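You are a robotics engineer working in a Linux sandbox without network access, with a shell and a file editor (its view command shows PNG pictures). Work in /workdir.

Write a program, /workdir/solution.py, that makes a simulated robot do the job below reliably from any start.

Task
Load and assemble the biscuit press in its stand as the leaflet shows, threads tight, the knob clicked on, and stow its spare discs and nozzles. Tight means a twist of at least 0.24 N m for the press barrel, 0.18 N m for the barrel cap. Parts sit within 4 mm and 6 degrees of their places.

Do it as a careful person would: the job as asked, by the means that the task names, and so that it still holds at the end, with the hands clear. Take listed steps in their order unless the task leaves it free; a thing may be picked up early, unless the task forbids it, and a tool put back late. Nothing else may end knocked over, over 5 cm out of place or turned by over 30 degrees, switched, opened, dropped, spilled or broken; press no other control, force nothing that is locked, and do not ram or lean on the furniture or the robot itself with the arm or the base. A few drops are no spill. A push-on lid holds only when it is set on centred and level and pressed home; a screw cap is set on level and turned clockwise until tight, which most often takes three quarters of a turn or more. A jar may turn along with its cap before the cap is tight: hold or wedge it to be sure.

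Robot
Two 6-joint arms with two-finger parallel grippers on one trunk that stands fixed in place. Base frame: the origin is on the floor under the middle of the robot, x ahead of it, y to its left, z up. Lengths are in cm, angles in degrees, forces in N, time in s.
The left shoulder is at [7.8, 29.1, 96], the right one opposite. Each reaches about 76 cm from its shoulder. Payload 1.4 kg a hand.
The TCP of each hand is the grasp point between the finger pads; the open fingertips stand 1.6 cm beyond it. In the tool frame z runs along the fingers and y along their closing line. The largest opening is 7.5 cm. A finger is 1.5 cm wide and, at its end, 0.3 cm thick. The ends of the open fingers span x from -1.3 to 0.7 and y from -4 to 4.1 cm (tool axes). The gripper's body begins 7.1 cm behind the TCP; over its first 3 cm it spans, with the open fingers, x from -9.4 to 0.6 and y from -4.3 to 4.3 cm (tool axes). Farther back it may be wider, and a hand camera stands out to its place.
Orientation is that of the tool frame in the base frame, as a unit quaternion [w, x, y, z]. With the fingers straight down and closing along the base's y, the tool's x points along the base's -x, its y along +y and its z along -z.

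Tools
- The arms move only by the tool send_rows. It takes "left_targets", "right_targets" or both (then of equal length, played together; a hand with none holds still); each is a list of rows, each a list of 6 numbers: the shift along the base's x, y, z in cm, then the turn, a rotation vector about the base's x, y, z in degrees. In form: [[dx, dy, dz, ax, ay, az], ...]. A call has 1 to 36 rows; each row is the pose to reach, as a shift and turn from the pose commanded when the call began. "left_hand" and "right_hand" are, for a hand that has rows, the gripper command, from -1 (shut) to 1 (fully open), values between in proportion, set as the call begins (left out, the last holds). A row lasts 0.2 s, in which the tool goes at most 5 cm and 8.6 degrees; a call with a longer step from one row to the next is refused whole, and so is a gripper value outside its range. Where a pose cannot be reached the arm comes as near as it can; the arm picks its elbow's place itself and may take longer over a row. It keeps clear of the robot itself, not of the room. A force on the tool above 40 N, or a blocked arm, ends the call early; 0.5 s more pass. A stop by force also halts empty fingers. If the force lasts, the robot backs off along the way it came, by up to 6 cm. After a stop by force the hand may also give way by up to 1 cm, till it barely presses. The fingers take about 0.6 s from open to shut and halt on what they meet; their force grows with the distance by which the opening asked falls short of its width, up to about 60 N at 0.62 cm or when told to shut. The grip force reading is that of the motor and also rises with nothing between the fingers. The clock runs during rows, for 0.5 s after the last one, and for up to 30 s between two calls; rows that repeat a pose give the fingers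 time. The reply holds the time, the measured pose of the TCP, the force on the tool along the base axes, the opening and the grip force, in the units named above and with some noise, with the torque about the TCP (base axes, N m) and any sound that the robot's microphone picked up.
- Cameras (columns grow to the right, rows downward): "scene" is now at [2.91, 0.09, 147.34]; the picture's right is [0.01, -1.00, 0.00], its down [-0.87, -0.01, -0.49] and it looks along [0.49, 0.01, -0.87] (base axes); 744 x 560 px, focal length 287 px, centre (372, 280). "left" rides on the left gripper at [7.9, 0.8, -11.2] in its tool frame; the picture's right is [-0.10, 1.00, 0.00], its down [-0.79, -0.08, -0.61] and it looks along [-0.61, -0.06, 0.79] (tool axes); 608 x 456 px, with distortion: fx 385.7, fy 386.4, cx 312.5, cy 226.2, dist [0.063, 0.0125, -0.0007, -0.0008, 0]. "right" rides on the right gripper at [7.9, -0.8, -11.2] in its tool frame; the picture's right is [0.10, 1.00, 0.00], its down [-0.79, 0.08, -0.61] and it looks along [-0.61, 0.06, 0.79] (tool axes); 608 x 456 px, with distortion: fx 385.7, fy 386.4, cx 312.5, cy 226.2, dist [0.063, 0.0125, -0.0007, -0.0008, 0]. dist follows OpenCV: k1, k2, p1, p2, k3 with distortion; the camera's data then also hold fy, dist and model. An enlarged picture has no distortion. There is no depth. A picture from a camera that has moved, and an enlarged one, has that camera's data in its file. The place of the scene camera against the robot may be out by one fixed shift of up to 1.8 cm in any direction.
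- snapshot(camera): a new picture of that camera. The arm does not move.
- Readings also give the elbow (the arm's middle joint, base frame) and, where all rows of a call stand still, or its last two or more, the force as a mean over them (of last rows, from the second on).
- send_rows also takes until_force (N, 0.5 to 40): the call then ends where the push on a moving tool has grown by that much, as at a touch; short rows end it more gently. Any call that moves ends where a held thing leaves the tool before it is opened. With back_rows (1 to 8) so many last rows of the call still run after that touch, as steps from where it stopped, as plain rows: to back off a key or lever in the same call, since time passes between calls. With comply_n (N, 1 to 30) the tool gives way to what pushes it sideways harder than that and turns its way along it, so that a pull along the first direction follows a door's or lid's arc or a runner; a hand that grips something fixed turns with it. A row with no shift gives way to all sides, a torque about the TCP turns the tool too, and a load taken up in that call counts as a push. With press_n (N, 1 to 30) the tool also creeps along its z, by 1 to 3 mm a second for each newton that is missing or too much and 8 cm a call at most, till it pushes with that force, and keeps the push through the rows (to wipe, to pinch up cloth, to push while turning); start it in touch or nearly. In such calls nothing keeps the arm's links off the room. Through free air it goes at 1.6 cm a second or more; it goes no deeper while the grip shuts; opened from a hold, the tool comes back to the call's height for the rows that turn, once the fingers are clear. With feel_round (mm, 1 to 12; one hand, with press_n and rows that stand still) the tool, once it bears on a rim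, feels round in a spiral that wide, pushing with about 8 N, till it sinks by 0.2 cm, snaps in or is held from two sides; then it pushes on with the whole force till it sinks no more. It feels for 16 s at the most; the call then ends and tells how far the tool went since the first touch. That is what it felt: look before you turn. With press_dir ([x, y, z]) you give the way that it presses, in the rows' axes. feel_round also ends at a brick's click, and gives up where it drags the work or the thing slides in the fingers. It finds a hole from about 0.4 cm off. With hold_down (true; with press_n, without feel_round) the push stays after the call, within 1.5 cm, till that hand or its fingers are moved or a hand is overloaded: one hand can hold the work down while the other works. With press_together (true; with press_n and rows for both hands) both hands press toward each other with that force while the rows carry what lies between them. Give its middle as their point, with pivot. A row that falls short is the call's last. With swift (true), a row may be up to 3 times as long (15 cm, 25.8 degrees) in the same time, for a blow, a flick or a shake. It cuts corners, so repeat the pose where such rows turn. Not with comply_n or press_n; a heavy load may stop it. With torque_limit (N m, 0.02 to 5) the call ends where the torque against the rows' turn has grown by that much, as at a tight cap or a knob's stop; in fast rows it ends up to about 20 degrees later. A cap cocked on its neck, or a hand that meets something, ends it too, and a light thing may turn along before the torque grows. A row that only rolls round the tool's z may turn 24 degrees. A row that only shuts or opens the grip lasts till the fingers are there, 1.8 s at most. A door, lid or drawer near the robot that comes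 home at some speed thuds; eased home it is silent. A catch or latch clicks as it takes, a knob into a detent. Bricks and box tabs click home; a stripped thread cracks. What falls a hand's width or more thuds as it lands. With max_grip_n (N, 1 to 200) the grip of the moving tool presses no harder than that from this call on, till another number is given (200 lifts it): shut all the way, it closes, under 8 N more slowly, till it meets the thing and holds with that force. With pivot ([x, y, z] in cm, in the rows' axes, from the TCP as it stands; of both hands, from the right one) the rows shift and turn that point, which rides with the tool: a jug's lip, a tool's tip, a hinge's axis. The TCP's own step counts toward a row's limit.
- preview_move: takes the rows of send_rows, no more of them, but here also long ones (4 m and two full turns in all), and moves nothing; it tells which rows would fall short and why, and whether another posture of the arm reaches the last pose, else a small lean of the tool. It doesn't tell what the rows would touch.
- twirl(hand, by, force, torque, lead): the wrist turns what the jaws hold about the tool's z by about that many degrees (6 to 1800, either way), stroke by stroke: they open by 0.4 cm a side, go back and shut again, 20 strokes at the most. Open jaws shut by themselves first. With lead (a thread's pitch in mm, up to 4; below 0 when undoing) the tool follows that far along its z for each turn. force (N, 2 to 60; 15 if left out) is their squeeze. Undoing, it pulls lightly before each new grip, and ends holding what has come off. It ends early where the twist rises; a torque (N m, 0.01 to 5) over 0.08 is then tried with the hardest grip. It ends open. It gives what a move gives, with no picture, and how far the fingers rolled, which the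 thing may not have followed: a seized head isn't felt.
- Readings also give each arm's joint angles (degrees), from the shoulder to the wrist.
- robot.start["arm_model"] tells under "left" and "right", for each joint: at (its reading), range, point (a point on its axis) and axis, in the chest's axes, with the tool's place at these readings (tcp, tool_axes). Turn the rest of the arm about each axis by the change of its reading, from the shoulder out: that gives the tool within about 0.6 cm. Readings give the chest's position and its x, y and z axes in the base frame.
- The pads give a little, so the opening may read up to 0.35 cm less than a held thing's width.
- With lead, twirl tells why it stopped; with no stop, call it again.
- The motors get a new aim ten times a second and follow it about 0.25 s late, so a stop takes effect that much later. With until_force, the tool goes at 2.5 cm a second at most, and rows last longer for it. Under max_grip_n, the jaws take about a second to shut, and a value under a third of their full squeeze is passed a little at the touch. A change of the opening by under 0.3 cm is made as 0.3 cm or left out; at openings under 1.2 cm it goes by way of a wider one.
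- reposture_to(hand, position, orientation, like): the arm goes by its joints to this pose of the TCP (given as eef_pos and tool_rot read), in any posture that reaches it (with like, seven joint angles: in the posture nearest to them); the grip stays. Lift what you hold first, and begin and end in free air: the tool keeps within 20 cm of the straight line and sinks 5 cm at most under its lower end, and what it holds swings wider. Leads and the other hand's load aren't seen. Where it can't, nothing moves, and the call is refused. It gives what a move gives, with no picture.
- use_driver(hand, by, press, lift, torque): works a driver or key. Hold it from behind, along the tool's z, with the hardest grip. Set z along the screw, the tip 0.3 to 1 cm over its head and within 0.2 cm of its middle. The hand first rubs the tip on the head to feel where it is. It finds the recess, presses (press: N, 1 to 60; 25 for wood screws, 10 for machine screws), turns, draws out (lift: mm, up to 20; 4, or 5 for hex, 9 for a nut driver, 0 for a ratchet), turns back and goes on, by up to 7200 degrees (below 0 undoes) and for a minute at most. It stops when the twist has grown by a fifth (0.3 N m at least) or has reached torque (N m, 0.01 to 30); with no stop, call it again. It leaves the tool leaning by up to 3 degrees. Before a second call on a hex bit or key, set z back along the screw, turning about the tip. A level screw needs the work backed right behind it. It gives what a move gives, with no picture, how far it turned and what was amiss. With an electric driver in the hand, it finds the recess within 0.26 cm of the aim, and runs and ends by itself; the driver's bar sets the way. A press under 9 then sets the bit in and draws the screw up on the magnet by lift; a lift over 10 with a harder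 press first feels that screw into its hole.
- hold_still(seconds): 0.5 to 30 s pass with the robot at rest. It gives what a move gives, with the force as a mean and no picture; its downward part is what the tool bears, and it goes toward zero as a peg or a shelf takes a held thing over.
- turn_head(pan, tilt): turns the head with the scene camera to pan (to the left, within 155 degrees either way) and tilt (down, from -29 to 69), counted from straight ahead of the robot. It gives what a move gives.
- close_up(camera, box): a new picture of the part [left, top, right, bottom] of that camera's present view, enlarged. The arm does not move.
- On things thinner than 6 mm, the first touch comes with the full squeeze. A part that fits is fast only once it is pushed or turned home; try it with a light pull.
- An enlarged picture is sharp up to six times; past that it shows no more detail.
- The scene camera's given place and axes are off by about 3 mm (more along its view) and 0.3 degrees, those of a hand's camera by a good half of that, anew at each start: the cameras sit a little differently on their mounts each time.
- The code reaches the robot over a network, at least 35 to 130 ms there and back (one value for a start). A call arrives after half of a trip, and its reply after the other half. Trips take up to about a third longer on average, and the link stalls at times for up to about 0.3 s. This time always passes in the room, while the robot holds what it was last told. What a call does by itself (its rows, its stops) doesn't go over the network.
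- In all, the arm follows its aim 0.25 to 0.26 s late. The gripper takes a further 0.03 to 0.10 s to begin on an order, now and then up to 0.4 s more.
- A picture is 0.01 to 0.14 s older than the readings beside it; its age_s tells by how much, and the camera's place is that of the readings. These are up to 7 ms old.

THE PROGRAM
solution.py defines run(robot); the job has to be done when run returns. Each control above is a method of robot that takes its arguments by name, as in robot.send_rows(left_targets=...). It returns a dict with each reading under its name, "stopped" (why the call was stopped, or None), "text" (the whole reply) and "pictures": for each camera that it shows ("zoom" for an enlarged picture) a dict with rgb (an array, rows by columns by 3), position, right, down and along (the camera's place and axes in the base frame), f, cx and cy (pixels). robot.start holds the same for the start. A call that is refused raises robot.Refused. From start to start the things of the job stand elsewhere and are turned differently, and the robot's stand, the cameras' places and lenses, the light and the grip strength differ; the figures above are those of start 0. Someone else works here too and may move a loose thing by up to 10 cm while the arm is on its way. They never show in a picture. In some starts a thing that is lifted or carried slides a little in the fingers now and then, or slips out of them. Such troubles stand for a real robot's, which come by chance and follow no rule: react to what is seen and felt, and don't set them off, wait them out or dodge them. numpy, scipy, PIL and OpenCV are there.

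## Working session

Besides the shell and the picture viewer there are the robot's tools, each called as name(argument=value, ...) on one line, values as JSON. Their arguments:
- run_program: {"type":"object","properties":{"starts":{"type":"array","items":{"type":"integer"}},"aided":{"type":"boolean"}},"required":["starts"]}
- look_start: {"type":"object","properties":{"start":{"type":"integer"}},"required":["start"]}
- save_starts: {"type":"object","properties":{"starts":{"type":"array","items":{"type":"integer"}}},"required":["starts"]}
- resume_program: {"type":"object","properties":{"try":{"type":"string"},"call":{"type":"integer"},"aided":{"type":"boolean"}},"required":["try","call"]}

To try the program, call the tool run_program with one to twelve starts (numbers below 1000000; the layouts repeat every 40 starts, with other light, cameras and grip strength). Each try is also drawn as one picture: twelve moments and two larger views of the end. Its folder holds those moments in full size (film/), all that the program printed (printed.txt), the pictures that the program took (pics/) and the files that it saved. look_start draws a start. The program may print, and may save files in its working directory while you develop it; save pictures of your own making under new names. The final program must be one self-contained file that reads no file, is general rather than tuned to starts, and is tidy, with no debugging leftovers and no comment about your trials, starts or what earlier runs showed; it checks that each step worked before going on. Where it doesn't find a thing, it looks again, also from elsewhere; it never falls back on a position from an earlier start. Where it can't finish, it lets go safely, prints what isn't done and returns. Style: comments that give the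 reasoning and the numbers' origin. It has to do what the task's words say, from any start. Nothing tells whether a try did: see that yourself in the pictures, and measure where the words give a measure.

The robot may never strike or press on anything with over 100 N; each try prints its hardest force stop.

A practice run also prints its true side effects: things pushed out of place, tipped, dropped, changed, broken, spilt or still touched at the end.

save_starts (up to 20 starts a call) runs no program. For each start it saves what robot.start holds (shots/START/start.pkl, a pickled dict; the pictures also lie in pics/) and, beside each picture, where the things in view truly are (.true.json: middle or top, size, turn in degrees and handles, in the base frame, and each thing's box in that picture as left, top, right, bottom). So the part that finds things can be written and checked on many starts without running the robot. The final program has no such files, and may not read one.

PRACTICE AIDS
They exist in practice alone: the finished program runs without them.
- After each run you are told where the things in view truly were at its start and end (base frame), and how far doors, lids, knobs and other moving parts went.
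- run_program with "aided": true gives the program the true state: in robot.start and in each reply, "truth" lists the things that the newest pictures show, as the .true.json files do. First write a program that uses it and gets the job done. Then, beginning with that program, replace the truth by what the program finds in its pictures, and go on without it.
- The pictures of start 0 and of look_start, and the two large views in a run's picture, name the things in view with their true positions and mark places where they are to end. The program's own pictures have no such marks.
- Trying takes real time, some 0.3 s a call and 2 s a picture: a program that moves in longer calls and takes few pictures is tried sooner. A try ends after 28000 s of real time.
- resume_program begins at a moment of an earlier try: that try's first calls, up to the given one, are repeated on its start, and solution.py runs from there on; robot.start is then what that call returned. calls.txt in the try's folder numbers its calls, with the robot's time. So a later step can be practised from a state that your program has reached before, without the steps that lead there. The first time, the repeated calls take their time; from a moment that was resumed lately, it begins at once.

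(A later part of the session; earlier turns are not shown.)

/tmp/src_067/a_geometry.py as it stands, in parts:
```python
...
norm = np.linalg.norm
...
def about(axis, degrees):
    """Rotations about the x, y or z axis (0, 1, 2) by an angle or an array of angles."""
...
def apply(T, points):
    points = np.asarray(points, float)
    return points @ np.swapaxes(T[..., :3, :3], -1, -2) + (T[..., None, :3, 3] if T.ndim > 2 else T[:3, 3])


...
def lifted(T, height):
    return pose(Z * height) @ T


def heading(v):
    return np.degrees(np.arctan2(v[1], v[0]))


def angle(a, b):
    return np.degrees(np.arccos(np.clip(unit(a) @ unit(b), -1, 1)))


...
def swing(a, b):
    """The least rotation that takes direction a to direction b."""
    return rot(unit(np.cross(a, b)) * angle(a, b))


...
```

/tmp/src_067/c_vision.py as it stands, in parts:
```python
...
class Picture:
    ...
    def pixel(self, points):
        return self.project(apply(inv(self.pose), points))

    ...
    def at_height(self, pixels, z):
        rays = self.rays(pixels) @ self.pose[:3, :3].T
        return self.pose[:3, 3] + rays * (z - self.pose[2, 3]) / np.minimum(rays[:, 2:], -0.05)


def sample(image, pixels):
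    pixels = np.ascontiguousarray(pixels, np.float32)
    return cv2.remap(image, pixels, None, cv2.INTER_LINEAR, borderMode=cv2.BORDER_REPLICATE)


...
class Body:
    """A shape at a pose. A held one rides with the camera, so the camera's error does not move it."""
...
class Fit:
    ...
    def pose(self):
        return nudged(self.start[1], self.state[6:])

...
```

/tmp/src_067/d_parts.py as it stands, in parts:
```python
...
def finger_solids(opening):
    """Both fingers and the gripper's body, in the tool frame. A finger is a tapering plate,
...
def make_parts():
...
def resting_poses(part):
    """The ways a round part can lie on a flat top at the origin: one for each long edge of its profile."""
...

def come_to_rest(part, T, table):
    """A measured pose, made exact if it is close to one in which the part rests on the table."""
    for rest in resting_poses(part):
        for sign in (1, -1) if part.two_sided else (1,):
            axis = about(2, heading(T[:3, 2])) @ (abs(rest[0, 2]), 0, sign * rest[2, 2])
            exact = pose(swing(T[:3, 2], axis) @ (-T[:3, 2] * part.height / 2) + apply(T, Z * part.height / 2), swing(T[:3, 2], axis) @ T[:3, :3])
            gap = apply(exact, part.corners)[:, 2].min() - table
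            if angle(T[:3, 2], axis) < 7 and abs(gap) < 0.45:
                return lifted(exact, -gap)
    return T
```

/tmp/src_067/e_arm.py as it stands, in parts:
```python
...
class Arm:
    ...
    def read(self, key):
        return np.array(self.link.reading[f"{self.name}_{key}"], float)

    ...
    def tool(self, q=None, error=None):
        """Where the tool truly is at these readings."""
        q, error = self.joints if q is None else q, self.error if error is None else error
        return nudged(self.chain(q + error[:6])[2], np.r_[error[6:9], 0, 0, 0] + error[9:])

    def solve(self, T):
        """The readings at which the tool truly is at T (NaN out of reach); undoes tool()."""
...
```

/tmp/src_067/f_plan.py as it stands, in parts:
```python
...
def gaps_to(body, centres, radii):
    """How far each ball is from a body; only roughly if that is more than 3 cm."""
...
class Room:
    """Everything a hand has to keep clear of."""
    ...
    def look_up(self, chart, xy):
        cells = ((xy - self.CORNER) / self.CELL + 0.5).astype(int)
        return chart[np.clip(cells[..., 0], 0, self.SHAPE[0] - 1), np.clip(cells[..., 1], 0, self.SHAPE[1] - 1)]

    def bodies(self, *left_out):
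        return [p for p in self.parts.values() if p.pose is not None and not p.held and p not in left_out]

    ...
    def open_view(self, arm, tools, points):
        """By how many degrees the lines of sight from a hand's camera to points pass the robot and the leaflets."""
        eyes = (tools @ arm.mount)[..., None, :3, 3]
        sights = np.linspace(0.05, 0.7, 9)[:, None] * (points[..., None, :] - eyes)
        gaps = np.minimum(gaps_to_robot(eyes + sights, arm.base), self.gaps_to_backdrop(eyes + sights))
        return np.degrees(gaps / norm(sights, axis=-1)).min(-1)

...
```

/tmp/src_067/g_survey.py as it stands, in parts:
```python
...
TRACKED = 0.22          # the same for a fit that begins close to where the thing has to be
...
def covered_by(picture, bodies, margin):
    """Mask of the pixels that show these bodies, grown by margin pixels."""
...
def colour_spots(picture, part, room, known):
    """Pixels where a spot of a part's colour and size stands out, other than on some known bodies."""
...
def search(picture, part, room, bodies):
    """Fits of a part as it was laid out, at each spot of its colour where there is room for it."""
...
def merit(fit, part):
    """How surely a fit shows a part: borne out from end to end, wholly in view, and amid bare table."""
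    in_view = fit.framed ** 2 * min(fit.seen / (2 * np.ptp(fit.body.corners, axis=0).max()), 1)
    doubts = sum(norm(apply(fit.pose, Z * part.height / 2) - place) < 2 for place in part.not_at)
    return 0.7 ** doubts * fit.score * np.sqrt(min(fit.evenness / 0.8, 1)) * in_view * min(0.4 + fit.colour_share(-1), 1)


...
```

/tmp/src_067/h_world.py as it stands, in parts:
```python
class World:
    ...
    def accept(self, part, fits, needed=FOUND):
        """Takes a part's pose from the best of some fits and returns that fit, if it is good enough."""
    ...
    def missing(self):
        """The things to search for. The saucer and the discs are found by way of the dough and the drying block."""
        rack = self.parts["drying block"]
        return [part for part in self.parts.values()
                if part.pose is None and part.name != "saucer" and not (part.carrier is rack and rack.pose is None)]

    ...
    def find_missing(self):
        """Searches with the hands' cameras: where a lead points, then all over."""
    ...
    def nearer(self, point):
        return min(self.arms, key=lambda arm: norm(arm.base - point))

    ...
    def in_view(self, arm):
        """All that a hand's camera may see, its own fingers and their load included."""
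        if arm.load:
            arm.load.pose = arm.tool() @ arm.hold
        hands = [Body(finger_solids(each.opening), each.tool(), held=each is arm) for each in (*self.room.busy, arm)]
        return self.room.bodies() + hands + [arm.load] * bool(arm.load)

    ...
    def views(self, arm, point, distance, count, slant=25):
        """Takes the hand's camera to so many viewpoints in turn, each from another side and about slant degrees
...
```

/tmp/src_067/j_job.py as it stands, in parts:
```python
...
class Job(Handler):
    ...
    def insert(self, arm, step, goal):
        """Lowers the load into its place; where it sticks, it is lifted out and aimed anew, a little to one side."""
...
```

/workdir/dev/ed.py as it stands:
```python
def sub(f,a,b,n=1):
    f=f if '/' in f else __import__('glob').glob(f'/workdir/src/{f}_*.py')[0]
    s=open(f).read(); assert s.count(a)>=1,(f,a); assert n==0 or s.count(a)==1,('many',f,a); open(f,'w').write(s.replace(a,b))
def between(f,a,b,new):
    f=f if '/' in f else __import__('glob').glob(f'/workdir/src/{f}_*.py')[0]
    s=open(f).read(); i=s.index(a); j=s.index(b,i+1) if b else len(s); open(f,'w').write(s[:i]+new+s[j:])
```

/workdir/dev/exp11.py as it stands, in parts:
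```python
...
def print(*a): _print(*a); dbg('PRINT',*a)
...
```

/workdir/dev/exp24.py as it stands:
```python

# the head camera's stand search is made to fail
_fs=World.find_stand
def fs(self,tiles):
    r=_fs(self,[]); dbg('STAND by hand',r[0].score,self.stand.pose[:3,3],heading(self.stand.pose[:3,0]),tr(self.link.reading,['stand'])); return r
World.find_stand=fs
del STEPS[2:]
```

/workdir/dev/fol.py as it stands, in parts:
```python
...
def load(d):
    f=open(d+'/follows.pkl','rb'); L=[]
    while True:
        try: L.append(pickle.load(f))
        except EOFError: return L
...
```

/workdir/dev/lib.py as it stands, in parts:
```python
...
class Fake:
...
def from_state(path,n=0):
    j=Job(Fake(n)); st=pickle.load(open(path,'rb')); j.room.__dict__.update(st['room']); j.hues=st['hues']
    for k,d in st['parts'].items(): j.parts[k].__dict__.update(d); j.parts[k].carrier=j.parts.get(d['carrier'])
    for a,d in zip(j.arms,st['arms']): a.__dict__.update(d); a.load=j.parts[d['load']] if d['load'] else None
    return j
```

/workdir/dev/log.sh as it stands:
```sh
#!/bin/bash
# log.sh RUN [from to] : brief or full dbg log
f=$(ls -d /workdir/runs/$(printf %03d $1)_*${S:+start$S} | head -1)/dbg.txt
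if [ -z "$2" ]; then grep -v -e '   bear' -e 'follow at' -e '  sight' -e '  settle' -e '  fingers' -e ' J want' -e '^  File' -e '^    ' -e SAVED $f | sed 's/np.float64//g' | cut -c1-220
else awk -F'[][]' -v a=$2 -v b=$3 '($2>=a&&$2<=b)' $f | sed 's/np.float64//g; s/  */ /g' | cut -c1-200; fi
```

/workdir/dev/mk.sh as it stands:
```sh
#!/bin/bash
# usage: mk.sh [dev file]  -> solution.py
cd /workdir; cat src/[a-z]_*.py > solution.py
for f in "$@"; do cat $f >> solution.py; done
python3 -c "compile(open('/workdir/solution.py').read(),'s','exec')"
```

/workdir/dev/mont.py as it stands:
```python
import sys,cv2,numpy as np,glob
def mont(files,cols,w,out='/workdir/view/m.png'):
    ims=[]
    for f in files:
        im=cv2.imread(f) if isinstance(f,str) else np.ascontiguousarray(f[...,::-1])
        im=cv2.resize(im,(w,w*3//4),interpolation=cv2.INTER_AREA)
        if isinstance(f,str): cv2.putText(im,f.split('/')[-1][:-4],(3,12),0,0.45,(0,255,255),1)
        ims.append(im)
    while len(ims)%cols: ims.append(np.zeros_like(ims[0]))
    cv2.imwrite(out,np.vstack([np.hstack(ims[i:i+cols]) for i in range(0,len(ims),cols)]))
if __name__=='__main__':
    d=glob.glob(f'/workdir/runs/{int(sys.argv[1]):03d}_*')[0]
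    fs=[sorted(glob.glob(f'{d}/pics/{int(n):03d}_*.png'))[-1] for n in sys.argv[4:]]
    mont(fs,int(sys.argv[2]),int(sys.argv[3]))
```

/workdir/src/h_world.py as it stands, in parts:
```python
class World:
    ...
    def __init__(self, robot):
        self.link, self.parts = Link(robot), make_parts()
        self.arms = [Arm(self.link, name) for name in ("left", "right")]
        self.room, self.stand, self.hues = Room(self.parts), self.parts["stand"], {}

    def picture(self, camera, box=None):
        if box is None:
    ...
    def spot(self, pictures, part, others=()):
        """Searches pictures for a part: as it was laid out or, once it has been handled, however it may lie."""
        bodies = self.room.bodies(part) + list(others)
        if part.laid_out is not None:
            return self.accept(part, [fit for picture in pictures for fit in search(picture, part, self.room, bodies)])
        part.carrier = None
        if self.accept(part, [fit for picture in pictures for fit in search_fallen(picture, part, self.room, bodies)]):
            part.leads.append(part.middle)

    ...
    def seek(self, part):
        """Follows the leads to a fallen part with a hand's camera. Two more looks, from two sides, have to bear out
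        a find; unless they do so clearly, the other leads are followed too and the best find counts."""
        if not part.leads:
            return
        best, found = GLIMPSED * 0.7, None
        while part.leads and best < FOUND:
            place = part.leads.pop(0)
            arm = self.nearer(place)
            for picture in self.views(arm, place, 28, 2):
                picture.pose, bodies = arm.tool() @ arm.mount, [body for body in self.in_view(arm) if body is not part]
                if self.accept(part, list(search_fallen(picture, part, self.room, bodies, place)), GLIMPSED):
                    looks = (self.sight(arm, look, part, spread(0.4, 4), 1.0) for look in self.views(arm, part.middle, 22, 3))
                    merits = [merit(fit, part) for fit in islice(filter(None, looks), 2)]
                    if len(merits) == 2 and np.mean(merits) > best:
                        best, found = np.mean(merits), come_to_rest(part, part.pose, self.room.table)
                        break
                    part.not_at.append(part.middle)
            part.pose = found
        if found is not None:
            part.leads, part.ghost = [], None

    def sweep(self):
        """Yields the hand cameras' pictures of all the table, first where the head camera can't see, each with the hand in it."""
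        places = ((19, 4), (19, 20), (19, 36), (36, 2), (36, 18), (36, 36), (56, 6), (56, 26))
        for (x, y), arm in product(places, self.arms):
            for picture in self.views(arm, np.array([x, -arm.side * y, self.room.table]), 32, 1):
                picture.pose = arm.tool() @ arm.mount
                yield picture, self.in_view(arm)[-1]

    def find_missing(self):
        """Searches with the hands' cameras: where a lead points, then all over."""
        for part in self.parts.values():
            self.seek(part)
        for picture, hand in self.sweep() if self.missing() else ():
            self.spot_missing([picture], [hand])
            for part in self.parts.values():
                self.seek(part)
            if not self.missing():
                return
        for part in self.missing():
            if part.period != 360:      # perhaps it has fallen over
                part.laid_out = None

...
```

View /workdir/view/m.png

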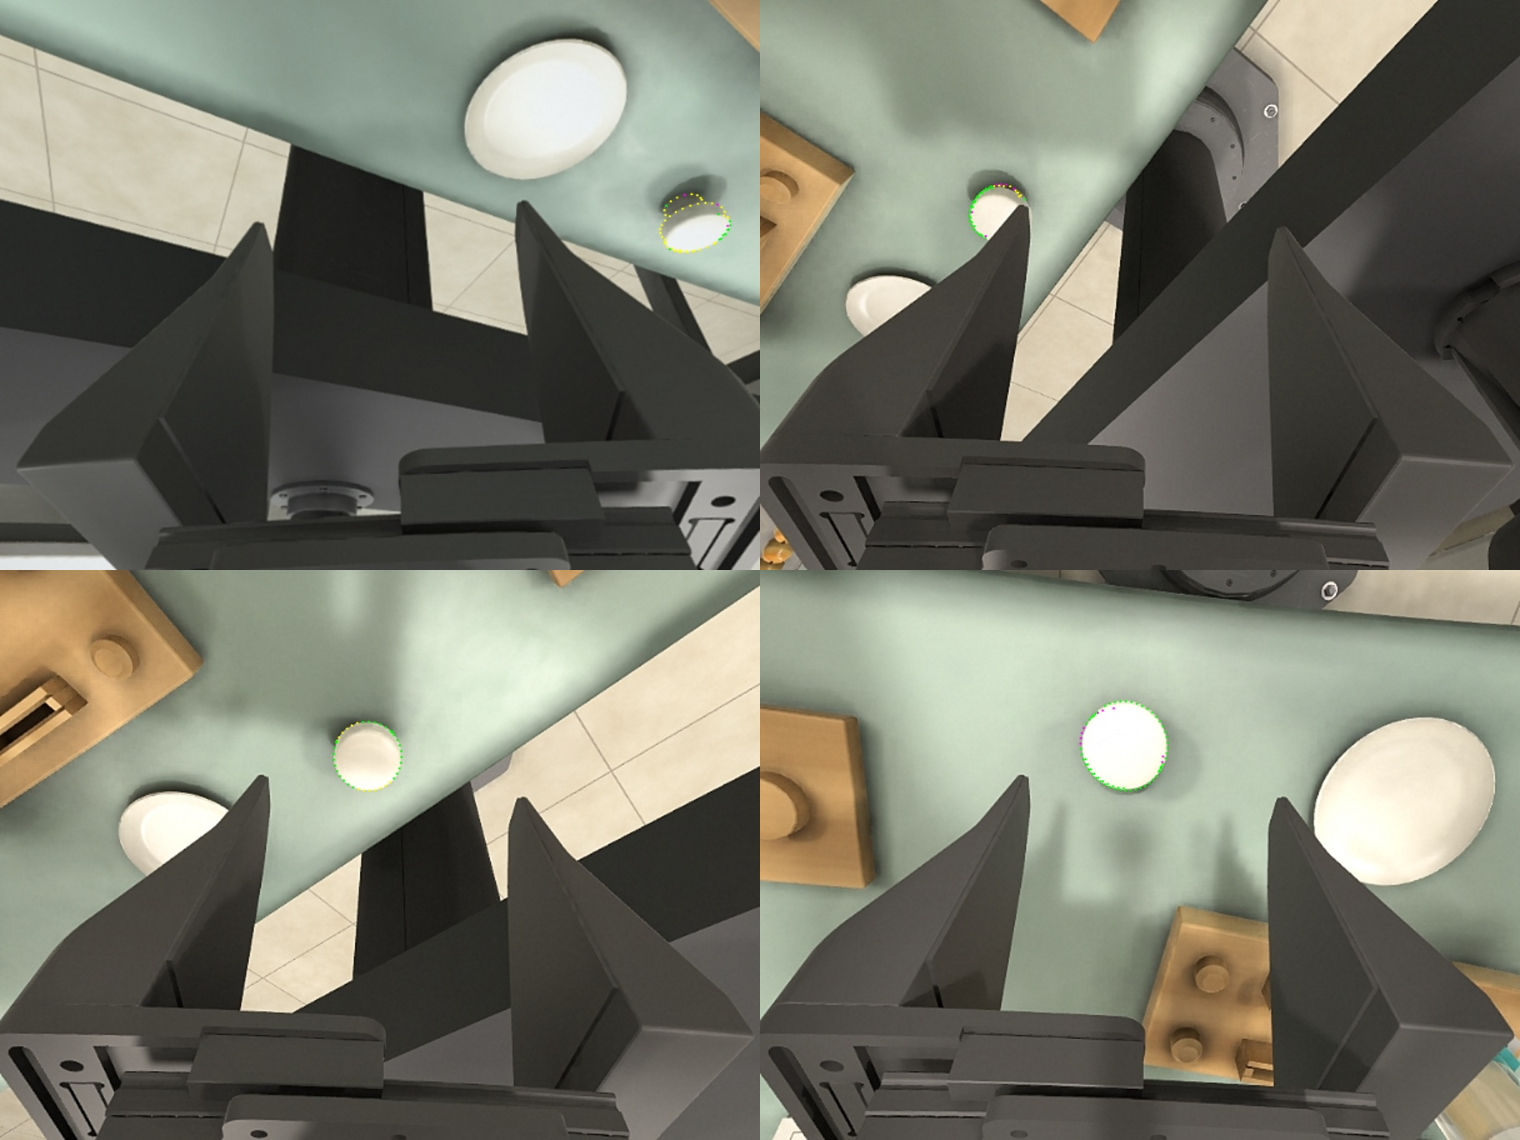

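```bash
cd /workdir; cat > /tmp/t1.py <<'EOF'
exec(open('/workdir/dev/lib.py').read())
for f in sorted(glob.glob('/workdir/runs/067_start50/ov/0[45]*_f*.pk')):
    d=pickle.load(open(f,'rb'))
    if d['shot']['f']>500 or 'dist' not in d['shot']: continue
    parts=make_parts(); room=Room(parts); room.__dict__.update(d['room'])
    for n,T in d['poses'].items(): parts[n].pose=T
    pic=Picture(d['shot'],d['hue']); pic.pose=d['pose']; k=parts['knob']; k.pose=None
    px=pic.pixel([(24.6,-13.8,76)])[0]
    if not((px>0).all() and (px<pic.size).all()): continue
    hand=[Body(finger_solids(7.5),T,True) for _,T in d['hand']]
    fits=list(search(pic,k,room,room.bodies(k)+hand))
    spots=list(colour_spots(pic,k,room,room.bodies(k)+hand))
    print(f[-10:],px.round(),'spots',[s.tolist() for s in spots],[(round(merit(x,k),2),round(x.score,2),x.pose[:2,3].round(1).tolist()) for x in sorted(fits,key=lambda x:-merit(x,k))[:2]])
EOF
python3 /tmp/t1.py | sed 's/np.float64//g'
```

```text
0482_f0.pk [576. 280.] spots [[388, 316], [400, 284], [240, 224], [112, 240], [156, 196]] [((0.13), (0.21), [18.2, 14.5]), ((0.08), (0.11), [18.5, -1.1])]
0490_f0.pk [ 16. 231.] spots [[24, 228], [156, 52], [8, 120], [268, 0], [60, 20]] [((0.24), (0.46), [24.3, -13.0]), ((0.1), (0.19), [17.0, 3.7])]
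0498_f0.pk [551. 182.] spots [[544, 180], [388, 192], [356, 232], [204, 132], [572, 260]] [((0.34), (0.34), [24.6, -12.7]), ((0.12), (0.15), [18.3, -23.9])]
0502_f0.pk [397.  19.] spots [[248, 232], [244, 184], [396, 160], [8, 312], [400, 128]] [((0.12), (0.16), [18.3, -0.3]), ((0.06), (0.19), [14.0, -10.4])]
0508_f0.pk [193. 178.] spots [[520, 4], [220, 316], [268, 272], [272, 204], [220, 264]] [((0.13), (0.21), [17.9, -14.0]), ((0.07), (0.13), [15.1, 1.3])]
0517_f0.pk [59. 12.] spots [[236, 312], [36, 300], [0, 348], [64, 296], [240, 284]] [((0.22), (0.22), [48.4, -28.6]), ((0.2), (0.26), [50.6, -9.7])]
0526_f0.pk [373.   1.] spots [[356, 300], [248, 292], [220, 284], [356, 4], [504, 40]] [((0.19), (0.25), [49.1, -23.3]), ((0.17), (0.21), [49.4, -21.4])]
0529_f0.pk [292. 388.] spots [[32, 268], [4, 308], [404, 104], [8, 240], [480, 204]] [((0.11), (0.16), [51.8, 7.5]), ((0.1), (0.19), [52.4, -0.8])]
0559_f0.pk [562. 185.] spots [[556, 180], [368, 236], [388, 188], [212, 132], [580, 264]] [((0.37), (0.37), [24.7, -12.8]), ((0.14), (0.18), [18.4, -23.6])]
0562_f0.pk [393.  26.] spots [[252, 236], [240, 196], [396, 160], [8, 312], [264, 180]] [((0.09), (0.19), [13.9, 2.3]), ((0.05), (0.16), [15.2, -11.8])]
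0568_f0.pk [194. 180.] spots [[184, 168], [220, 316], [520, 0], [268, 272], [272, 208]] [((0.52), (0.52), [24.9, -14.5]), ((0.11), (0.15), [17.7, -13.7])]
0570_f0.pk [294. 155.] spots [[292, 144], [252, 316], [472, 200], [224, 300], [268, 268]] [((0.53), (0.53), [25.0, -14.1]), ((0.1), (0.14), [18.8, -6.8])]
```

```bash
cd /workdir; cat > /tmp/e5.py <<'EOF'
exec(open('/workdir/dev/ed.py').read())
between('h','    def sweep(self):','    def find_missing(self):','''    def sweep(self):
        """Yields hand camera pictures, each with the hand in it, until all the table within reach has been in clear view.
        Places where something was glimpsed come first, then those near the robot, which the head camera can't see."""
        room, aimed_at = self.room, []
        unseen = np.array([(x, y, room.table) for x in range(18, 68, 4) for y in range(-44, 45, 4)])
        unseen = unseen[(room.look_up(room.beyond, unseen[:, :2]) < 3) & (room.look_up(room.backdrop, unseen[:, :2]) > 2)]
        while self.glimpses or len(unseen):
            point, unseen = (self.glimpses.pop(), unseen) if self.glimpses else (unseen[0], unseen[1:])
            if any(norm(point - other) < 2 for other in aimed_at):
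                continue
            aimed_at.append(point)
            arm = self.nearer(point)
            for picture in self.views(arm, point, 30, 1):
                picture.pose, hand = arm.tool() @ arm.mount, self.in_view(arm)[-1]
                clear = np.pad(~covered_by(picture, [hand], 25)[35:-35, 35:-35], 35).astype(np.float32)
                seen = (sample(clear, picture.pixel(unseen)[None]).ravel() > 0.5) if len(unseen) else False
                unseen = unseen[~(seen & (room.open_view(arm, arm.tool(), unseen) > 2) & (norm(unseen - point, axis=1) < 24))]
                yield picture, hand

''')
sub('h','''            return self.accept(part, [fit for picture in pictures for fit in search(picture, part, self.room, bodies)])
''','''            fits = [fit for picture in pictures for fit in search(picture, part, self.room, bodies)]
            found = self.accept(part, fits)
            self.glimpses += [fit.pose[:3, 3] for fit in fits if not found and merit(fit, part) > TRACKED]
            return found
''')
sub('h','''        self.room, self.stand, self.hues = Room(self.parts), self.parts["stand"], {}
''','''        self.room, self.stand, self.hues = Room(self.parts), self.parts["stand"], {}
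        self.glimpses = []      # places where a search was unsure, and a closer look may tell
''')
sub('h','come_to_rest(part, part.pose, self.room.table)','self.come_to_rest(part)')
sub('h','''    def sweep(self):''','''    def come_to_rest(self, part):
        """A part's measured pose, made exact if it is close to one in which the part rests on the table.
        With nothing near to lean on, it has to be in such a pose, however the pictures make it out."""
        T, corners = part.pose, apply(part.pose, part.corners)
        alone = all(gaps_to(body, corners, np.zeros(len(corners))).min() > 1 for body in self.room.bodies(part))
        for rest, sign in product(resting_poses(part), (1, -1) if part.two_sided else (1,)):
            axis = about(2, heading(T[:3, 2])) @ (abs(rest[0, 2]), 0, sign * rest[2, 2])
            R = swing(T[:3, 2], axis) @ T[:3, :3]
            exact = pose(part.middle - R[:, 2] * part.height / 2, R)
            gap = apply(exact, part.corners)[:, 2].min() - self.room.table
            if angle(T[:3, 2], axis) < (25 if alone else 7) and abs(gap) < (1.0 if alone else 0.45):
                return lifted(exact, -gap)
        return T

    def sweep(self):''')
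between('d','\n\ndef come_to_rest(part, T, table):',None,'')
EOF
python3 /tmp/e5.py; tail -8 src/d_parts.py; grep -n come_to_rest src/*; python3 - <<'EOF'
exec(open('/workdir/dev/lib.py').read())
for n,p in make_parts().items():
    if p.period!=360: print(n,[round(angle(T[:3,2],Z)) for T in resting_poses(p)])
EOF
cat src/a_geometry.py | head -60
```

```text
                poses.append(pose((-R[0, 2] * part.mark, 0, -offset), R))
    return sorted(poses, key=lambda T: -T[2, 2])


def leaning_poses(part):
    """Poses at every tilt, with the lowest point on a flat top at the origin."""
    turns = (about(1, np.arange(20, 91 if part.two_sided else 161, 20))[:, None] @ about(2, np.arange(0, part.period or 1, 30))).reshape(-1, 3, 3)
    return [pose((-R[0, 2] * part.mark, 0, -(part.corners @ R[2]).min()), R) for R in turns]
src/h_world.py:150:                        best, found = np.mean(merits), self.come_to_rest(part)
src/h_world.py:157:    def come_to_rest(self, part):
saucer [0, 38, 180]
ring [0, 90, 180]
cap [0, 90, 180]
barrel [0, 90, 180]
dough [0, 90]
plunger [0, 100]
knob [0, 65, 90, 180]
red disc [0]
blue disc [0]
yellow disc [0]
first nozzle [0, 90, 106, 180]
second nozzle [0, 90, 106, 180]
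"""Loads and assembles a biscuit press in its stand, in the order of its leaflet.

The head camera finds the parts. From then on the hands' cameras guide every grip and every
placing, by fitting models of the parts to the edges in their pictures; the same fits correct
the arms' joint readings. Each step ends with a check. After a mishap the hands are freed,
the part is searched for, and the step is done again.
"""

from collections import Counter
from contextlib import suppress
from itertools import chain, islice, product

import cv2
import numpy as np
from scipy.linalg import block_diag
from scipy.ndimage import binary_fill_holes, distance_transform_edt
from scipy.spatial import ConvexHull
from scipy.spatial.distance import cdist
from scipy.spatial.transform import Rotation

# ---------------------------------------------------------------------------
# Geometry. Lengths are in cm and angles in degrees; a pose is a 4 x 4 matrix.
# ---------------------------------------------------------------------------

X, Y, Z = np.eye(3)
norm = np.linalg.norm


def unit(v):
    return v / (norm(v, axis=-1, keepdims=True) + 1e-12)


def rot(vector):
    return Rotation.from_rotvec(np.radians(vector)).as_matrix()


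def rotvec(R):
    return np.degrees(Rotation.from_matrix(R[:3, :3]).as_rotvec())


def about(axis, degrees):
    """Rotations about the x, y or z axis (0, 1, 2) by an angle or an array of angles."""
    c, s = np.cos(np.radians(degrees)), np.sin(np.radians(degrees))
    i, j = (axis + 1) % 3, (axis + 2) % 3
    R = np.zeros((*np.shape(degrees), 3, 3))
    R[..., axis, axis], R[..., i, i], R[..., j, j], R[..., j, i], R[..., i, j] = 1, c, c, s, -s
    return R


def pose(p=(0, 0, 0), R=np.eye(3)):
    T = np.zeros((*np.broadcast_shapes(np.shape(p)[:-1], R.shape[:-2]), 4, 4))
    T[..., :3, :3], T[..., :3, 3], T[..., 3, 3] = R, p, 1
    return T


def upright(p, yaw=0.0):
    return pose(p, about(2, yaw))


def inv(T):
```

```bash
cd /workdir; cat > /tmp/e6.py <<'EOF'
exec(open('/workdir/dev/ed.py').read())
sub('h','''                clear = np.pad(~covered_by(picture, [hand], 25)[35:-35, 35:-35], 35).astype(np.float32)
                seen = (sample(clear, picture.pixel(unseen)[None]).ravel() > 0.5) if len(unseen) else False
                unseen = unseen[~(seen & (room.open_view(arm, arm.tool(), unseen) > 2) & (norm(unseen - point, axis=1) < 24))]
''','''                clear = np.pad(~covered_by(picture, [hand], 25)[35:-35, 35:-35], 35)
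                columns, rows = picture.pixel(unseen).clip(0, picture.size - 1).astype(int).T
                hidden = ~clear[rows, columns] | (room.open_view(arm, arm.tool(), unseen) < 2)
                unseen = unseen[hidden | (norm(unseen - point, axis=1) > 24)]
''')
between('h','        for rest, sign in product(resting_poses(part)','    def sweep(self):','''        axes = [about(2, heading(T[:3, 2])) @ (abs(rest[0, 2]), 0, sign * rest[2, 2])
                for rest in resting_poses(part) for sign in ((1, -1) if part.two_sided else (1,))]
        R = swing(T[:3, 2], min(axes, key=lambda axis: angle(T[:3, 2], axis))) @ T[:3, :3]
        exact = pose(part.middle - R[:, 2] * part.height / 2, R)
        gap = apply(exact, part.corners)[:, 2].min() - self.room.table
        return lifted(exact, -gap) if angle(T[:3, 2], R[:, 2]) < (25 if alone else 7) and abs(gap) < (1 if alone else 0.45) else T

''')
sub('h','''            if not self.missing():
                return
        for part in self.missing():''','''            if not self.missing():
                break
        self.glimpses = []
        for part in self.missing():''')
EOF
python3 /tmp/e6.py; cat > /tmp/t2.py <<'EOF'
exec(open('/workdir/dev/lib.py').read())
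for run in ('067_start50','067_start56','067_start58'):
    j=from_state(f'/workdir/runs/{run}/state_19.pkl'); shot=Fake(0).start['pictures']['left']; n=0
    def bring(arm,T):
        q=arm.solve(T); j.link.reading[f'{arm.name}_joint angles']=list(np.insert(q,2,0))
    j.bring=bring; j.picture=lambda c:Picture(shot); P=[]; t=time.time()
    for a in j.arms: j.link.reading[f'{a.name}_opening']=7.5
    for pic,hand in j.sweep(): P.append(pic.at_height([(305,165)],j.room.table)[0,:2].round().astype(int).tolist())
    print(run,len(P),P,round(time.time()-t))
EOF
python3 /tmp/t2.py
```

```text
067_start50 24 [[17, -45], [19, -27], [16, -20], [16, -4], [16, 5], [19, 22], [19, 30], [22, -38], [23, 34], [23, 46], [30, -46], [29, 1], [34, -30], [35, -7], [35, 2], [36, 24], [36, 44], [43, -31], [43, 18], [47, -23], [47, 42], [51, -43], [51, 26], [66, 13]] 1
067_start56 24 [[18, -38], [19, -23], [16, -16], [16, 0], [16, 9], [19, 26], [23, -27], [23, 30], [27, -33], [27, 18], [27, 42], [28, -12], [28, 13], [33, -7], [39, -35], [38, -26], [40, 27], [40, 35], [47, 2], [53, 22], [60, -32], [57, 26], [63, 38], [66, 26]] 1
067_start58 24 [[22, -46], [23, -31], [23, -23], [21, -1], [20, 9], [24, 27], [23, 38], [27, -37], [29, -15], [28, 19], [32, 46], [33, -39], [35, -11], [35, 14], [39, -19], [43, 22], [43, 30], [47, -31], [45, 0], [51, 38], [56, -43], [57, 6], [66, 9], [67, 26]] 1
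```

```bash
cd /workdir; dev/mk.sh dev/dbg.py dev/exp11.py dev/exp24.py
```

```text
(no output)
```

run_program(starts=[50,1], aided=true)

```text
start 50: the program ran to its end; ended at 538 s after 225 calls; force stops 0; side effects: none; picture: runs/068_start50/film.png
truly, at the start (base frame, cm): press stand middle [40.7, -0.9, 74.9], turned -98.0 degrees; six-sided end ring middle [53.7, 19.7, 73.8], turned -96.0 degrees; pattern disc middle [30.3, -29.1, 75.4], turned -92.0 degrees; pattern disc middle [32.2, -36.4, 76.4], turned -92.0 degrees; pattern disc middle [27.8, -36.3, 76.4], turned -92.0 degrees; chilled dough roll middle [28.1, -0.5, 75.9], turned 98.0 degrees; plunger middle [27.4, 8.5, 77.6], turned -103.0 degrees; piping nozzle middle [44.0, -25.0, 74.9], turned -51.0 degrees; piping nozzle middle [54.9, -38.4, 74.9], turned -165.0 degrees; press barrel middle [31.5, 16.5, 75.3], turned 25.0 degrees; barrel cap middle [44.6, 20.3, 73.7], turned -60.0 degrees; plunger knob middle [26.1, -14.1, 74.4], turned -179.0 degrees; saucer middle [28.1, -0.5, 73.6], turned 98.0 degrees; drying block middle [30.2, -32.9, 74.4], turned -92.0 degrees; leaflet middle [60.3, -11.5, 86.3], turned -91.0 degrees; pineapple biscuit middle [33.2, 38.6, 74.5], turned 170.0 degrees
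truly, at the end (base frame, cm): press stand middle [40.8, -0.8, 74.9], turned -98.0 degrees; six-sided end ring middle [41.7, 5.0, 76.0], turned -158.0 degrees; pattern disc middle [41.8, 5.0, 75.8], turned 34.0 degrees; pattern disc middle [32.2, -36.4, 76.4], turned -92.0 degrees; pattern disc middle [27.8, -36.3, 76.4], turned -92.0 degrees; chilled dough roll middle [28.1, -0.5, 75.9], turned 98.0 degrees; plunger middle [27.4, 8.5, 77.6], turned -103.0 degrees; piping nozzle middle [44.0, -25.0, 74.9], turned -51.0 degrees; piping nozzle middle [54.9, -38.4, 74.9], turned -165.0 degrees; press barrel middle [31.5, 16.5, 75.3], turned 25.0 degrees; barrel cap middle [44.6, 20.3, 73.7], turned -60.0 degrees; plunger knob middle [26.1, -14.1, 74.4], turned -179.0 degrees; pineapple biscuit middle [27.4, 44.5, 74.5], turned -110.0 degrees; pineapple biscuit middle [27.4, 50.4, 74.5], turned -150.0 degrees; pineapple biscuit middle [27.4, 38.6, 74.5], turned -70.0 degrees; pineapple biscuit middle [33.2, 44.5, 74.5], turned 130.0 degrees
At the red disc: the red disc is not seen in its place.
At the red disc: the red disc is not seen in its place.
The press is assembled.

start 1: the program ran to its end; ended at 252 s after 119 calls; force stops 0; side effects: none; picture: runs/068_start1/film.png
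truly, at the start (base frame, cm): press stand middle [49.5, -2.2, 74.9], turned -102.0 degrees; six-sided end ring middle [32.3, 18.6, 73.8], turned -115.0 degrees; pattern disc middle [39.7, -21.3, 75.4], turned -76.0 degrees; pattern disc middle [43.5, -27.8, 76.4], turned -76.0 degrees; pattern disc middle [39.2, -28.9, 76.4], turned -76.0 degrees; chilled dough roll middle [32.7, 5.4, 75.9], turned 81.0 degrees; plunger middle [48.5, 17.3, 77.6], turned 163.0 degrees; piping nozzle middle [33.2, -9.8, 74.9], turned 10.0 degrees; piping nozzle middle [39.3, -8.5, 74.9], turned 8.0 degrees; press barrel middle [55.5, 27.6, 75.3], turned 158.0 degrees; barrel cap middle [41.2, 34.7, 73.7], turned 164.0 degrees; plunger knob middle [33.1, 28.0, 74.4], turned 79.0 degrees; saucer middle [32.7, 5.4, 73.6], turned 81.0 degrees; drying block middle [40.6, -25.0, 74.4], turned -76.0 degrees; leaflet middle [67.9, -1.0, 86.3], turned -90.0 degrees; pineapple biscuit middle [32.3, 48.6, 74.5], turned -70.0 degrees
truly, at the end (base frame, cm): press stand middle [49.3, -2.3, 74.9], turned -102.0 degrees; six-sided end ring middle [50.6, 3.4, 76.0], turned -162.0 degrees; pattern disc middle [50.6, 3.4, 75.8], turned -141.0 degrees; pattern disc middle [43.5, -27.8, 76.4], turned -76.0 degrees; pattern disc middle [39.2, -28.9, 76.4], turned -76.0 degrees; chilled dough roll middle [32.7, 5.4, 75.9], turned 81.0 degrees; plunger middle [48.5, 17.3, 77.6], turned 163.0 degrees; piping nozzle middle [33.2, -9.8, 74.9], turned 10.0 degrees; piping nozzle middle [39.3, -8.5, 74.9], turned 8.0 degrees; press barrel middle [55.5, 27.6, 75.3], turned 158.0 degrees; barrel cap middle [41.2, 34.7, 73.7], turned 164.0 degrees; plunger knob middle [33.1, 28.0, 74.4], turned 79.0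 degrees; pineapple biscuit middle [32.3, 48.6, 74.5], turned -70.0 degrees; pineapple biscuit middle [32.3, 54.5, 74.5], turned -110.0 degrees; pineapple biscuit middle [38.2, 48.6, 74.5], turned 170.0 degrees; pineapple biscuit middle [32.3, 60.4, 74.5], turned -150.0 degrees
The press is assembled.
```

```bash
cd /workdir; for s in 50 1; do S=$s dev/log.sh 68 | grep -v -e stroke -e lower -e support | cut -c1-520 | head -50; done
```

```text
[42] STAND by hand 0.8609511191701748 [40.13 -1.33 72.29] -95.2882533608362  stand[40.7, -0.9, 74.9]y-98t0
[52] {'stand': [40.1, -1.3, 74.2], 'drying block': None, 'saucer': [27.4, -0.0, 72.8], 'ring': [53.8, 20.5, 73.1], 'cap': [44.5, 21.2, 73.1], 'barrel': None, 'dough': [27.4, -0.0, 75.1], 'plunger': None, 'knob': None, 'r
[72] find_missing [] 15.8s
[82] take ('left', (0.2), 'tilt', (0.0)) 0.4s
[94] gauge ring True sc 0.68 load [-5.81  0.07  2.3 ] d ring[41.6, 4.8, 76.0]y-158t0
[97] seated? ring (array([ 0.05, -0.  ,  0.08]), (0.9)) 
[97] DONE ring t=261 d ring[41.6, 4.8, 76.0]y-158t0
[99] find_missing [] 0.0s
[108] take ('right', (0.1), 'tilt', (8.0)) 0.4s
[120] gauge red disc True sc 0.71 load [-5.64  0.07  4.02] n disc[41.5, 4.7, 77.0]y22t2 n disc[32.2, -36.4, 76.4]y-92t93 n disc[27.8, -36.3, 76.4]y-92t93
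[130] seated? red disc (array([-0.15, -0.26,  0.56]), (21.1)) [0.29]
[134] seated? red disc (array([-0.29, -0.25,  0.71]), (20.9)) [0.48]
[136] seated? red disc (array([-0.18, -0.26,  0.49]), (21.0)) [0.24]
[136] PRINT At the red disc: the red disc is not seen in its place.
[143]   fallen red disc 3s [((0.71), (0.71), [41.7, 5.2, 74.9], 83), ((0.68), (0.68), [41.6, 5.2, 75.0], 98), ((0.67), (0.67), [41.7, 5.2, 74.7], 98)]
[143]   fallen red disc 3s [((0.7), (0.7), [41.7, 5.2, 74.8], 84), ((0.68), (0.68), [41.7, 5.2, 74.7], 98), ((0.68), (0.68), [41.6, 5.2, 75.0], 82)]
[143]   fallen red disc 4s [((0.7), (0.7), [40.3, 5.1, 77.2], 151), ((0.7), (0.7), [41.5, 5.2, 75.0], 82), ((0.68), (0.68), [41.7, 5.2, 74.9], 97)]
[143]   fallen red disc 4s [((0.7), (0.7), [41.5, 5.2, 75.1], 82), ((0.69), (0.69), [40.3, 5.1, 77.3], 151), ((0.68), (0.68), [41.7, 5.2, 74.9], 97)]
[143] look_round {'stand': [40, 0, 74], 'drying': [29, -33, 74], 'saucer': [27, 0, 73], 'cap': [45, 21, 73], 'barrel': [31, 17, 75], 'dough': [27, 0, 75], 'plunge': None, 'knob': None, 'red di': [42, 5, 75], 'blue d': [2
[146] seated? red disc (array([-0.29, -0.24,  0.71]), (20.8)) [0.45]
[148] seated? red disc (array([-0.18, -0.27,  0.51]), (21.1)) [0.18]
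[149] seated? ring (array([-0.01,  0.02,  0.13]), (3.5)) 
[157] find_missing [] 0.7s
[170] seated? red disc (array([-0.08, -0.04,  0.61]), (20.9)) [0.33]
[173] seated? red disc (array([-0.16, -0.05,  0.71]), (20.9)) [0.42]
[175] seated? red disc (array([-0.13, -0.2 ,  0.53]), (21.0)) [0.29]
[175] PRINT At the red disc: the red disc is not seen in its place.
[182]   fallen red disc 4s [((0.68), (0.68), [40.7, 5.3, 76.8], 21), ((0.65), (0.65), [42.0, 5.2, 74.8], 80), ((0.63), (0.63), [40.2, 5.2, 77.8], 80)]
[182]   fallen red disc 3s [((0.68), (0.68), [40.7, 5.3, 76.8], 21), ((0.68), (0.68), [42.0, 5.2, 74.8], 81), ((0.63), (0.63), [40.2, 5.2, 77.8], 80)]
[182]   fallen red disc 4s [((0.7), (0.7), [40.6, 5.2, 76.9], 159), ((0.65), (0.65), [41.9, 5.3, 74.8], 80), ((0.62), (0.62), [40.3, 5.2, 77.5], 77)]
[182]   fallen red disc 4s [((0.68), (0.68), [41.9, 5.3, 74.8], 79), ((0.64), (0.64), [40.7, 5.3, 76.8], 21), ((0.62), (0.67), [58.7, 51.5, 74.5], 72)]
[182] look_round {'stand': [40, 0, 74], 'drying': [29, -33, 74], 'saucer': [27, 0, 73], 'cap': [45, 21, 73], 'barrel': [31, 17, 75], 'dough': [27, 0, 75], 'plunge': None, 'knob': None, 'red di': [41, 5, 77], 'blue d': [2
[185] seated? red disc (array([-0.15, -0.05,  0.71]), (20.9)) [0.42]
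[187] seated? red disc (array([-0.15, -0.22,  0.49]), (21.1)) [0.24]
[188] seated? ring (array([-0.01,  0.03,  0.07]), (4.2)) 
[201] find_missing [] 2.0s
[220] seated? red disc (array([0.08, 0.05, 0.11]), (0.2)) [0.28]
[220] DONE red disc t=530 n disc[41.8, 5.0, 75.8]y34t0 n disc[32.2, -36.4, 76.4]y-92t93 n disc[27.8, -36.3, 76.4]y-92t93
[223] PRINT The press is assembled.
[223] TIMES {'reposture_to': [10.0, 3.0], 'send_rows': [139.0, 194.0], 'turn_head': [1.0, 1.0], 'snapshot': [61.0, 53.0], 'close_up': [12.0, 8.0]} cpu 93 wall 352
[35] STAND by hand 0.7990762473995274 [49.16 -2.65 72.96] -104.15831497290934  stand[49.5, -2.2, 74.9]y-102t0
[44] {'stand': [49.2, -2.6, 74.9], 'drying block': [41.9, -24.6, 74.4], 'saucer': [33.8, 6.2, 73.5], 'ring': [33.3, 19.5, 73.8], 'cap': [42.3, 35.8, 73.7], 'barrel': [56.7, 28.6, 75.4], 'dough': [33.8, 6.2, 75.8], 'plung
[46] find_missing [] 0.0s
[57] take ('left', (0.8), 'tilt', (8.0)) 0.5s
[72] gauge ring True sc 0.43 load [-5.85  0.07  2.37] d ring[50.7, 3.5, 76.1]y-162t1
[75] seated? ring (array([ 0.07, -0.05, -0.08]), (1.8)) 
[75] DONE ring t=169 d ring[50.8, 3.4, 76.0]y-162t0
[77] find_missing [] 0.0s
[91] take ('right', (1.7), 'tilt', (23.0)) 0.6s
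[102] gauge red disc True sc 0.66 load [-5.66  0.13  4.39] n disc[50.8, 3.3, 77.5]y-141t0 n disc[43.5, -27.8, 76.4]y-76t93 n disc[39.2, -28.9, 76.4]y-76t93
[114] seated? red disc (array([ 0.07, -0.09,  0.04]), (0.6)) [0.25]
[114] DONE red disc t=243 n disc[50.6, 3.4, 75.8]y-141t0 n disc[43.5, -27.8, 76.4]y-76t93 n disc[39.2, -28.9, 76.4]y-76t93
[117] PRINT The press is assembled.
[117] TIMES {'reposture_to': [6.0, 2.0], 'send_rows': [76.0, 101.0], 'turn_head': [1.0, 1.0], 'snapshot': [30.0, 25.0], 'close_up': [4.0, 3.0]} cpu 35 wall 166
```

```bash
cd /workdir; dev/mk.sh; cp -r src /tmp/src_069
```

```text
(no output)
```

run_program(starts=[61,63])

```text
start 61: the program ran to its end; ended at 1184 s after 562 calls; force stops 0; side effects: none; picture: runs/069_start61/film.png
truly, at the start (base frame, cm): press stand middle [40.6, 2.1, 74.9], turned -91.0 degrees; six-sided end ring middle [54.3, 37.2, 73.8], turned 98.0 degrees; pattern disc middle [42.4, -15.4, 75.4], turned -91.0 degrees; pattern disc middle [44.4, -22.7, 76.4], turned -91.0 degrees; pattern disc middle [40.0, -22.6, 76.4], turned -91.0 degrees; chilled dough roll middle [28.7, 10.1, 75.9], turned 79.0 degrees; plunger middle [33.0, 36.5, 77.6], turned 7.0 degrees; piping nozzle middle [27.8, -10.1, 74.9], turned 106.0 degrees; piping nozzle middle [29.7, 22.9, 74.9], turned -152.0 degrees; press barrel middle [48.3, 22.1, 75.3], turned -112.0 degrees; barrel cap middle [39.7, 26.3, 73.7], turned -175.0 degrees; plunger knob middle [49.3, 13.2, 74.4], turned 11.0 degrees; saucer middle [28.7, 10.1, 73.6], turned 79.0 degrees; drying block middle [42.3, -19.2, 74.4], turned -91.0 degrees; leaflet middle [63.6, 1.7, 86.3], turned -91.0 degrees; pineapple biscuit middle [27.4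, 53.6, 74.5], turned -70.0 degrees
truly, at the end (base frame, cm): press stand middle [40.4, 2.3, 74.9], turned -92.0 degrees; six-sided end ring middle [40.6, 8.1, 76.0], turned 86.0 degrees; pattern disc middle [38.0, -0.3, 77.4], turned -94.0 degrees; pattern disc middle [42.6, -0.3, 77.4], turned -91.0 degrees; chilled dough roll middle [40.8, 8.1, 78.5], turned 78.0 degrees; plunger middle [40.6, 8.1, 85.6], turned -124.0 degrees; piping nozzle middle [42.4, -6.1, 77.1], turned 73.0 degrees; piping nozzle middle [37.7, -6.0, 77.1], turned 107.0 degrees; press barrel middle [40.6, 8.1, 81.0], turned 62.0 degrees; barrel cap middle [40.6, 8.1, 85.8], turned 150.0 degrees; plunger knob middle [40.6, 8.1, 90.5], turned 0.0 degrees; pineapple biscuit middle [27.4, 53.6, 74.5], turned -70.0 degrees; pineapple biscuit middle [33.2, 53.6, 74.5], turned 170.0 degrees; pineapple biscuit middle [27.4, 59.5, 74.5], turned -110.0 degrees; pineapple biscuit middle [33.2, 59.5, 74.5], turned 130.0 degrees; biscuit sheet middle [30.3, 59.5, 73.4], turned -90.0 degrees
The press is assembled.

start 63: the program ran to its end; ended at 2241 s after 596 calls; force stops 0; side effects: none; picture: runs/069_start63/film.png
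truly, at the start (base frame, cm): press stand middle [50.4, -0.1, 74.9], turned -82.0 degrees; six-sided end ring middle [39.3, -9.7, 73.8], turned 6.0 degrees; pattern disc middle [40.6, -19.2, 75.4], turned -82.0 degrees; pattern disc middle [43.7, -26.2, 76.4], turned -82.0 degrees; pattern disc middle [39.3, -26.8, 76.4], turned -82.0 degrees; chilled dough roll middle [35.2, 3.0, 75.9], turned 95.0 degrees; plunger middle [30.0, 25.4, 77.6], turned -105.0 degrees; piping nozzle middle [51.2, -15.5, 74.9], turned 172.0 degrees; press barrel middle [33.0, 35.5, 75.3], turned 49.0 degrees; barrel cap middle [32.5, 14.9, 73.7], turned -157.0 degrees; plunger knob middle [44.4, 22.0, 74.4], turned -32.0 degrees; saucer middle [35.2, 3.0, 73.6], turned 95.0 degrees; drying block middle [41.1, -23.0, 74.4], turned -82.0 degrees; pineapple biscuit middle [38.2, 48.6, 74.5], turned 170.0 degrees; pineapple biscuit middle [32.3, 48.6, 74.5], turned -70.0 degrees; pineapple biscuit middle [38.2, 54.5, 74.5], turned 130.0 degrees
truly, at the end (base frame, cm): press stand middle [50.4, -0.1, 74.9], turned -82.0 degrees; six-sided end ring middle [49.6, 5.7, 76.0], turned 38.0 degrees; pattern disc middle [49.5, 5.7, 75.8], turned -133.0 degrees; pattern disc middle [43.7, -26.2, 76.4], turned -82.0 degrees; pattern disc middle [39.3, -26.8, 76.4], turned -82.0 degrees; chilled dough roll middle [35.2, 3.0, 75.9], turned 95.0 degrees; plunger middle [30.0, 25.4, 77.6], turned -105.0 degrees; piping nozzle middle [51.2, -15.5, 74.9], turned 172.0 degrees; piping nozzle middle [51.1, -23.2, 74.9], turned 90.0 degrees; press barrel middle [53.0, 27.6, 78.0], turned -124.0 degrees; barrel cap middle [32.5, 14.9, 73.7], turned -157.0 degrees; plunger knob middle [44.4, 22.0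, 74.4], turned -32.0 degrees; pineapple biscuit middle [32.3, 48.6, 74.5], turned -70.0 degrees; pineapple biscuit middle [32.3, 54.5, 74.5], turned -110.0 degrees; pineapple biscuit middle [38.7, 48.2, 74.5], turned 170.0 degrees; pineapple biscuit middle [32.3, 60.4, 74.5], turned -150.0 degrees
At the barrel: the barrel does not find its thread.
At the barrel: the barrel is nowhere to be seen.
At the barrel: the barrel is nowhere to be seen.
At the barrel: the barrel is nowhere to be seen.
At the barrel: the barrel is nowhere to be seen.
At the barrel: the barrel is nowhere to be seen.
Not done: barrel, dough, plunger, cap, knob, blue disc, yellow disc, first nozzle, second nozzle.
```

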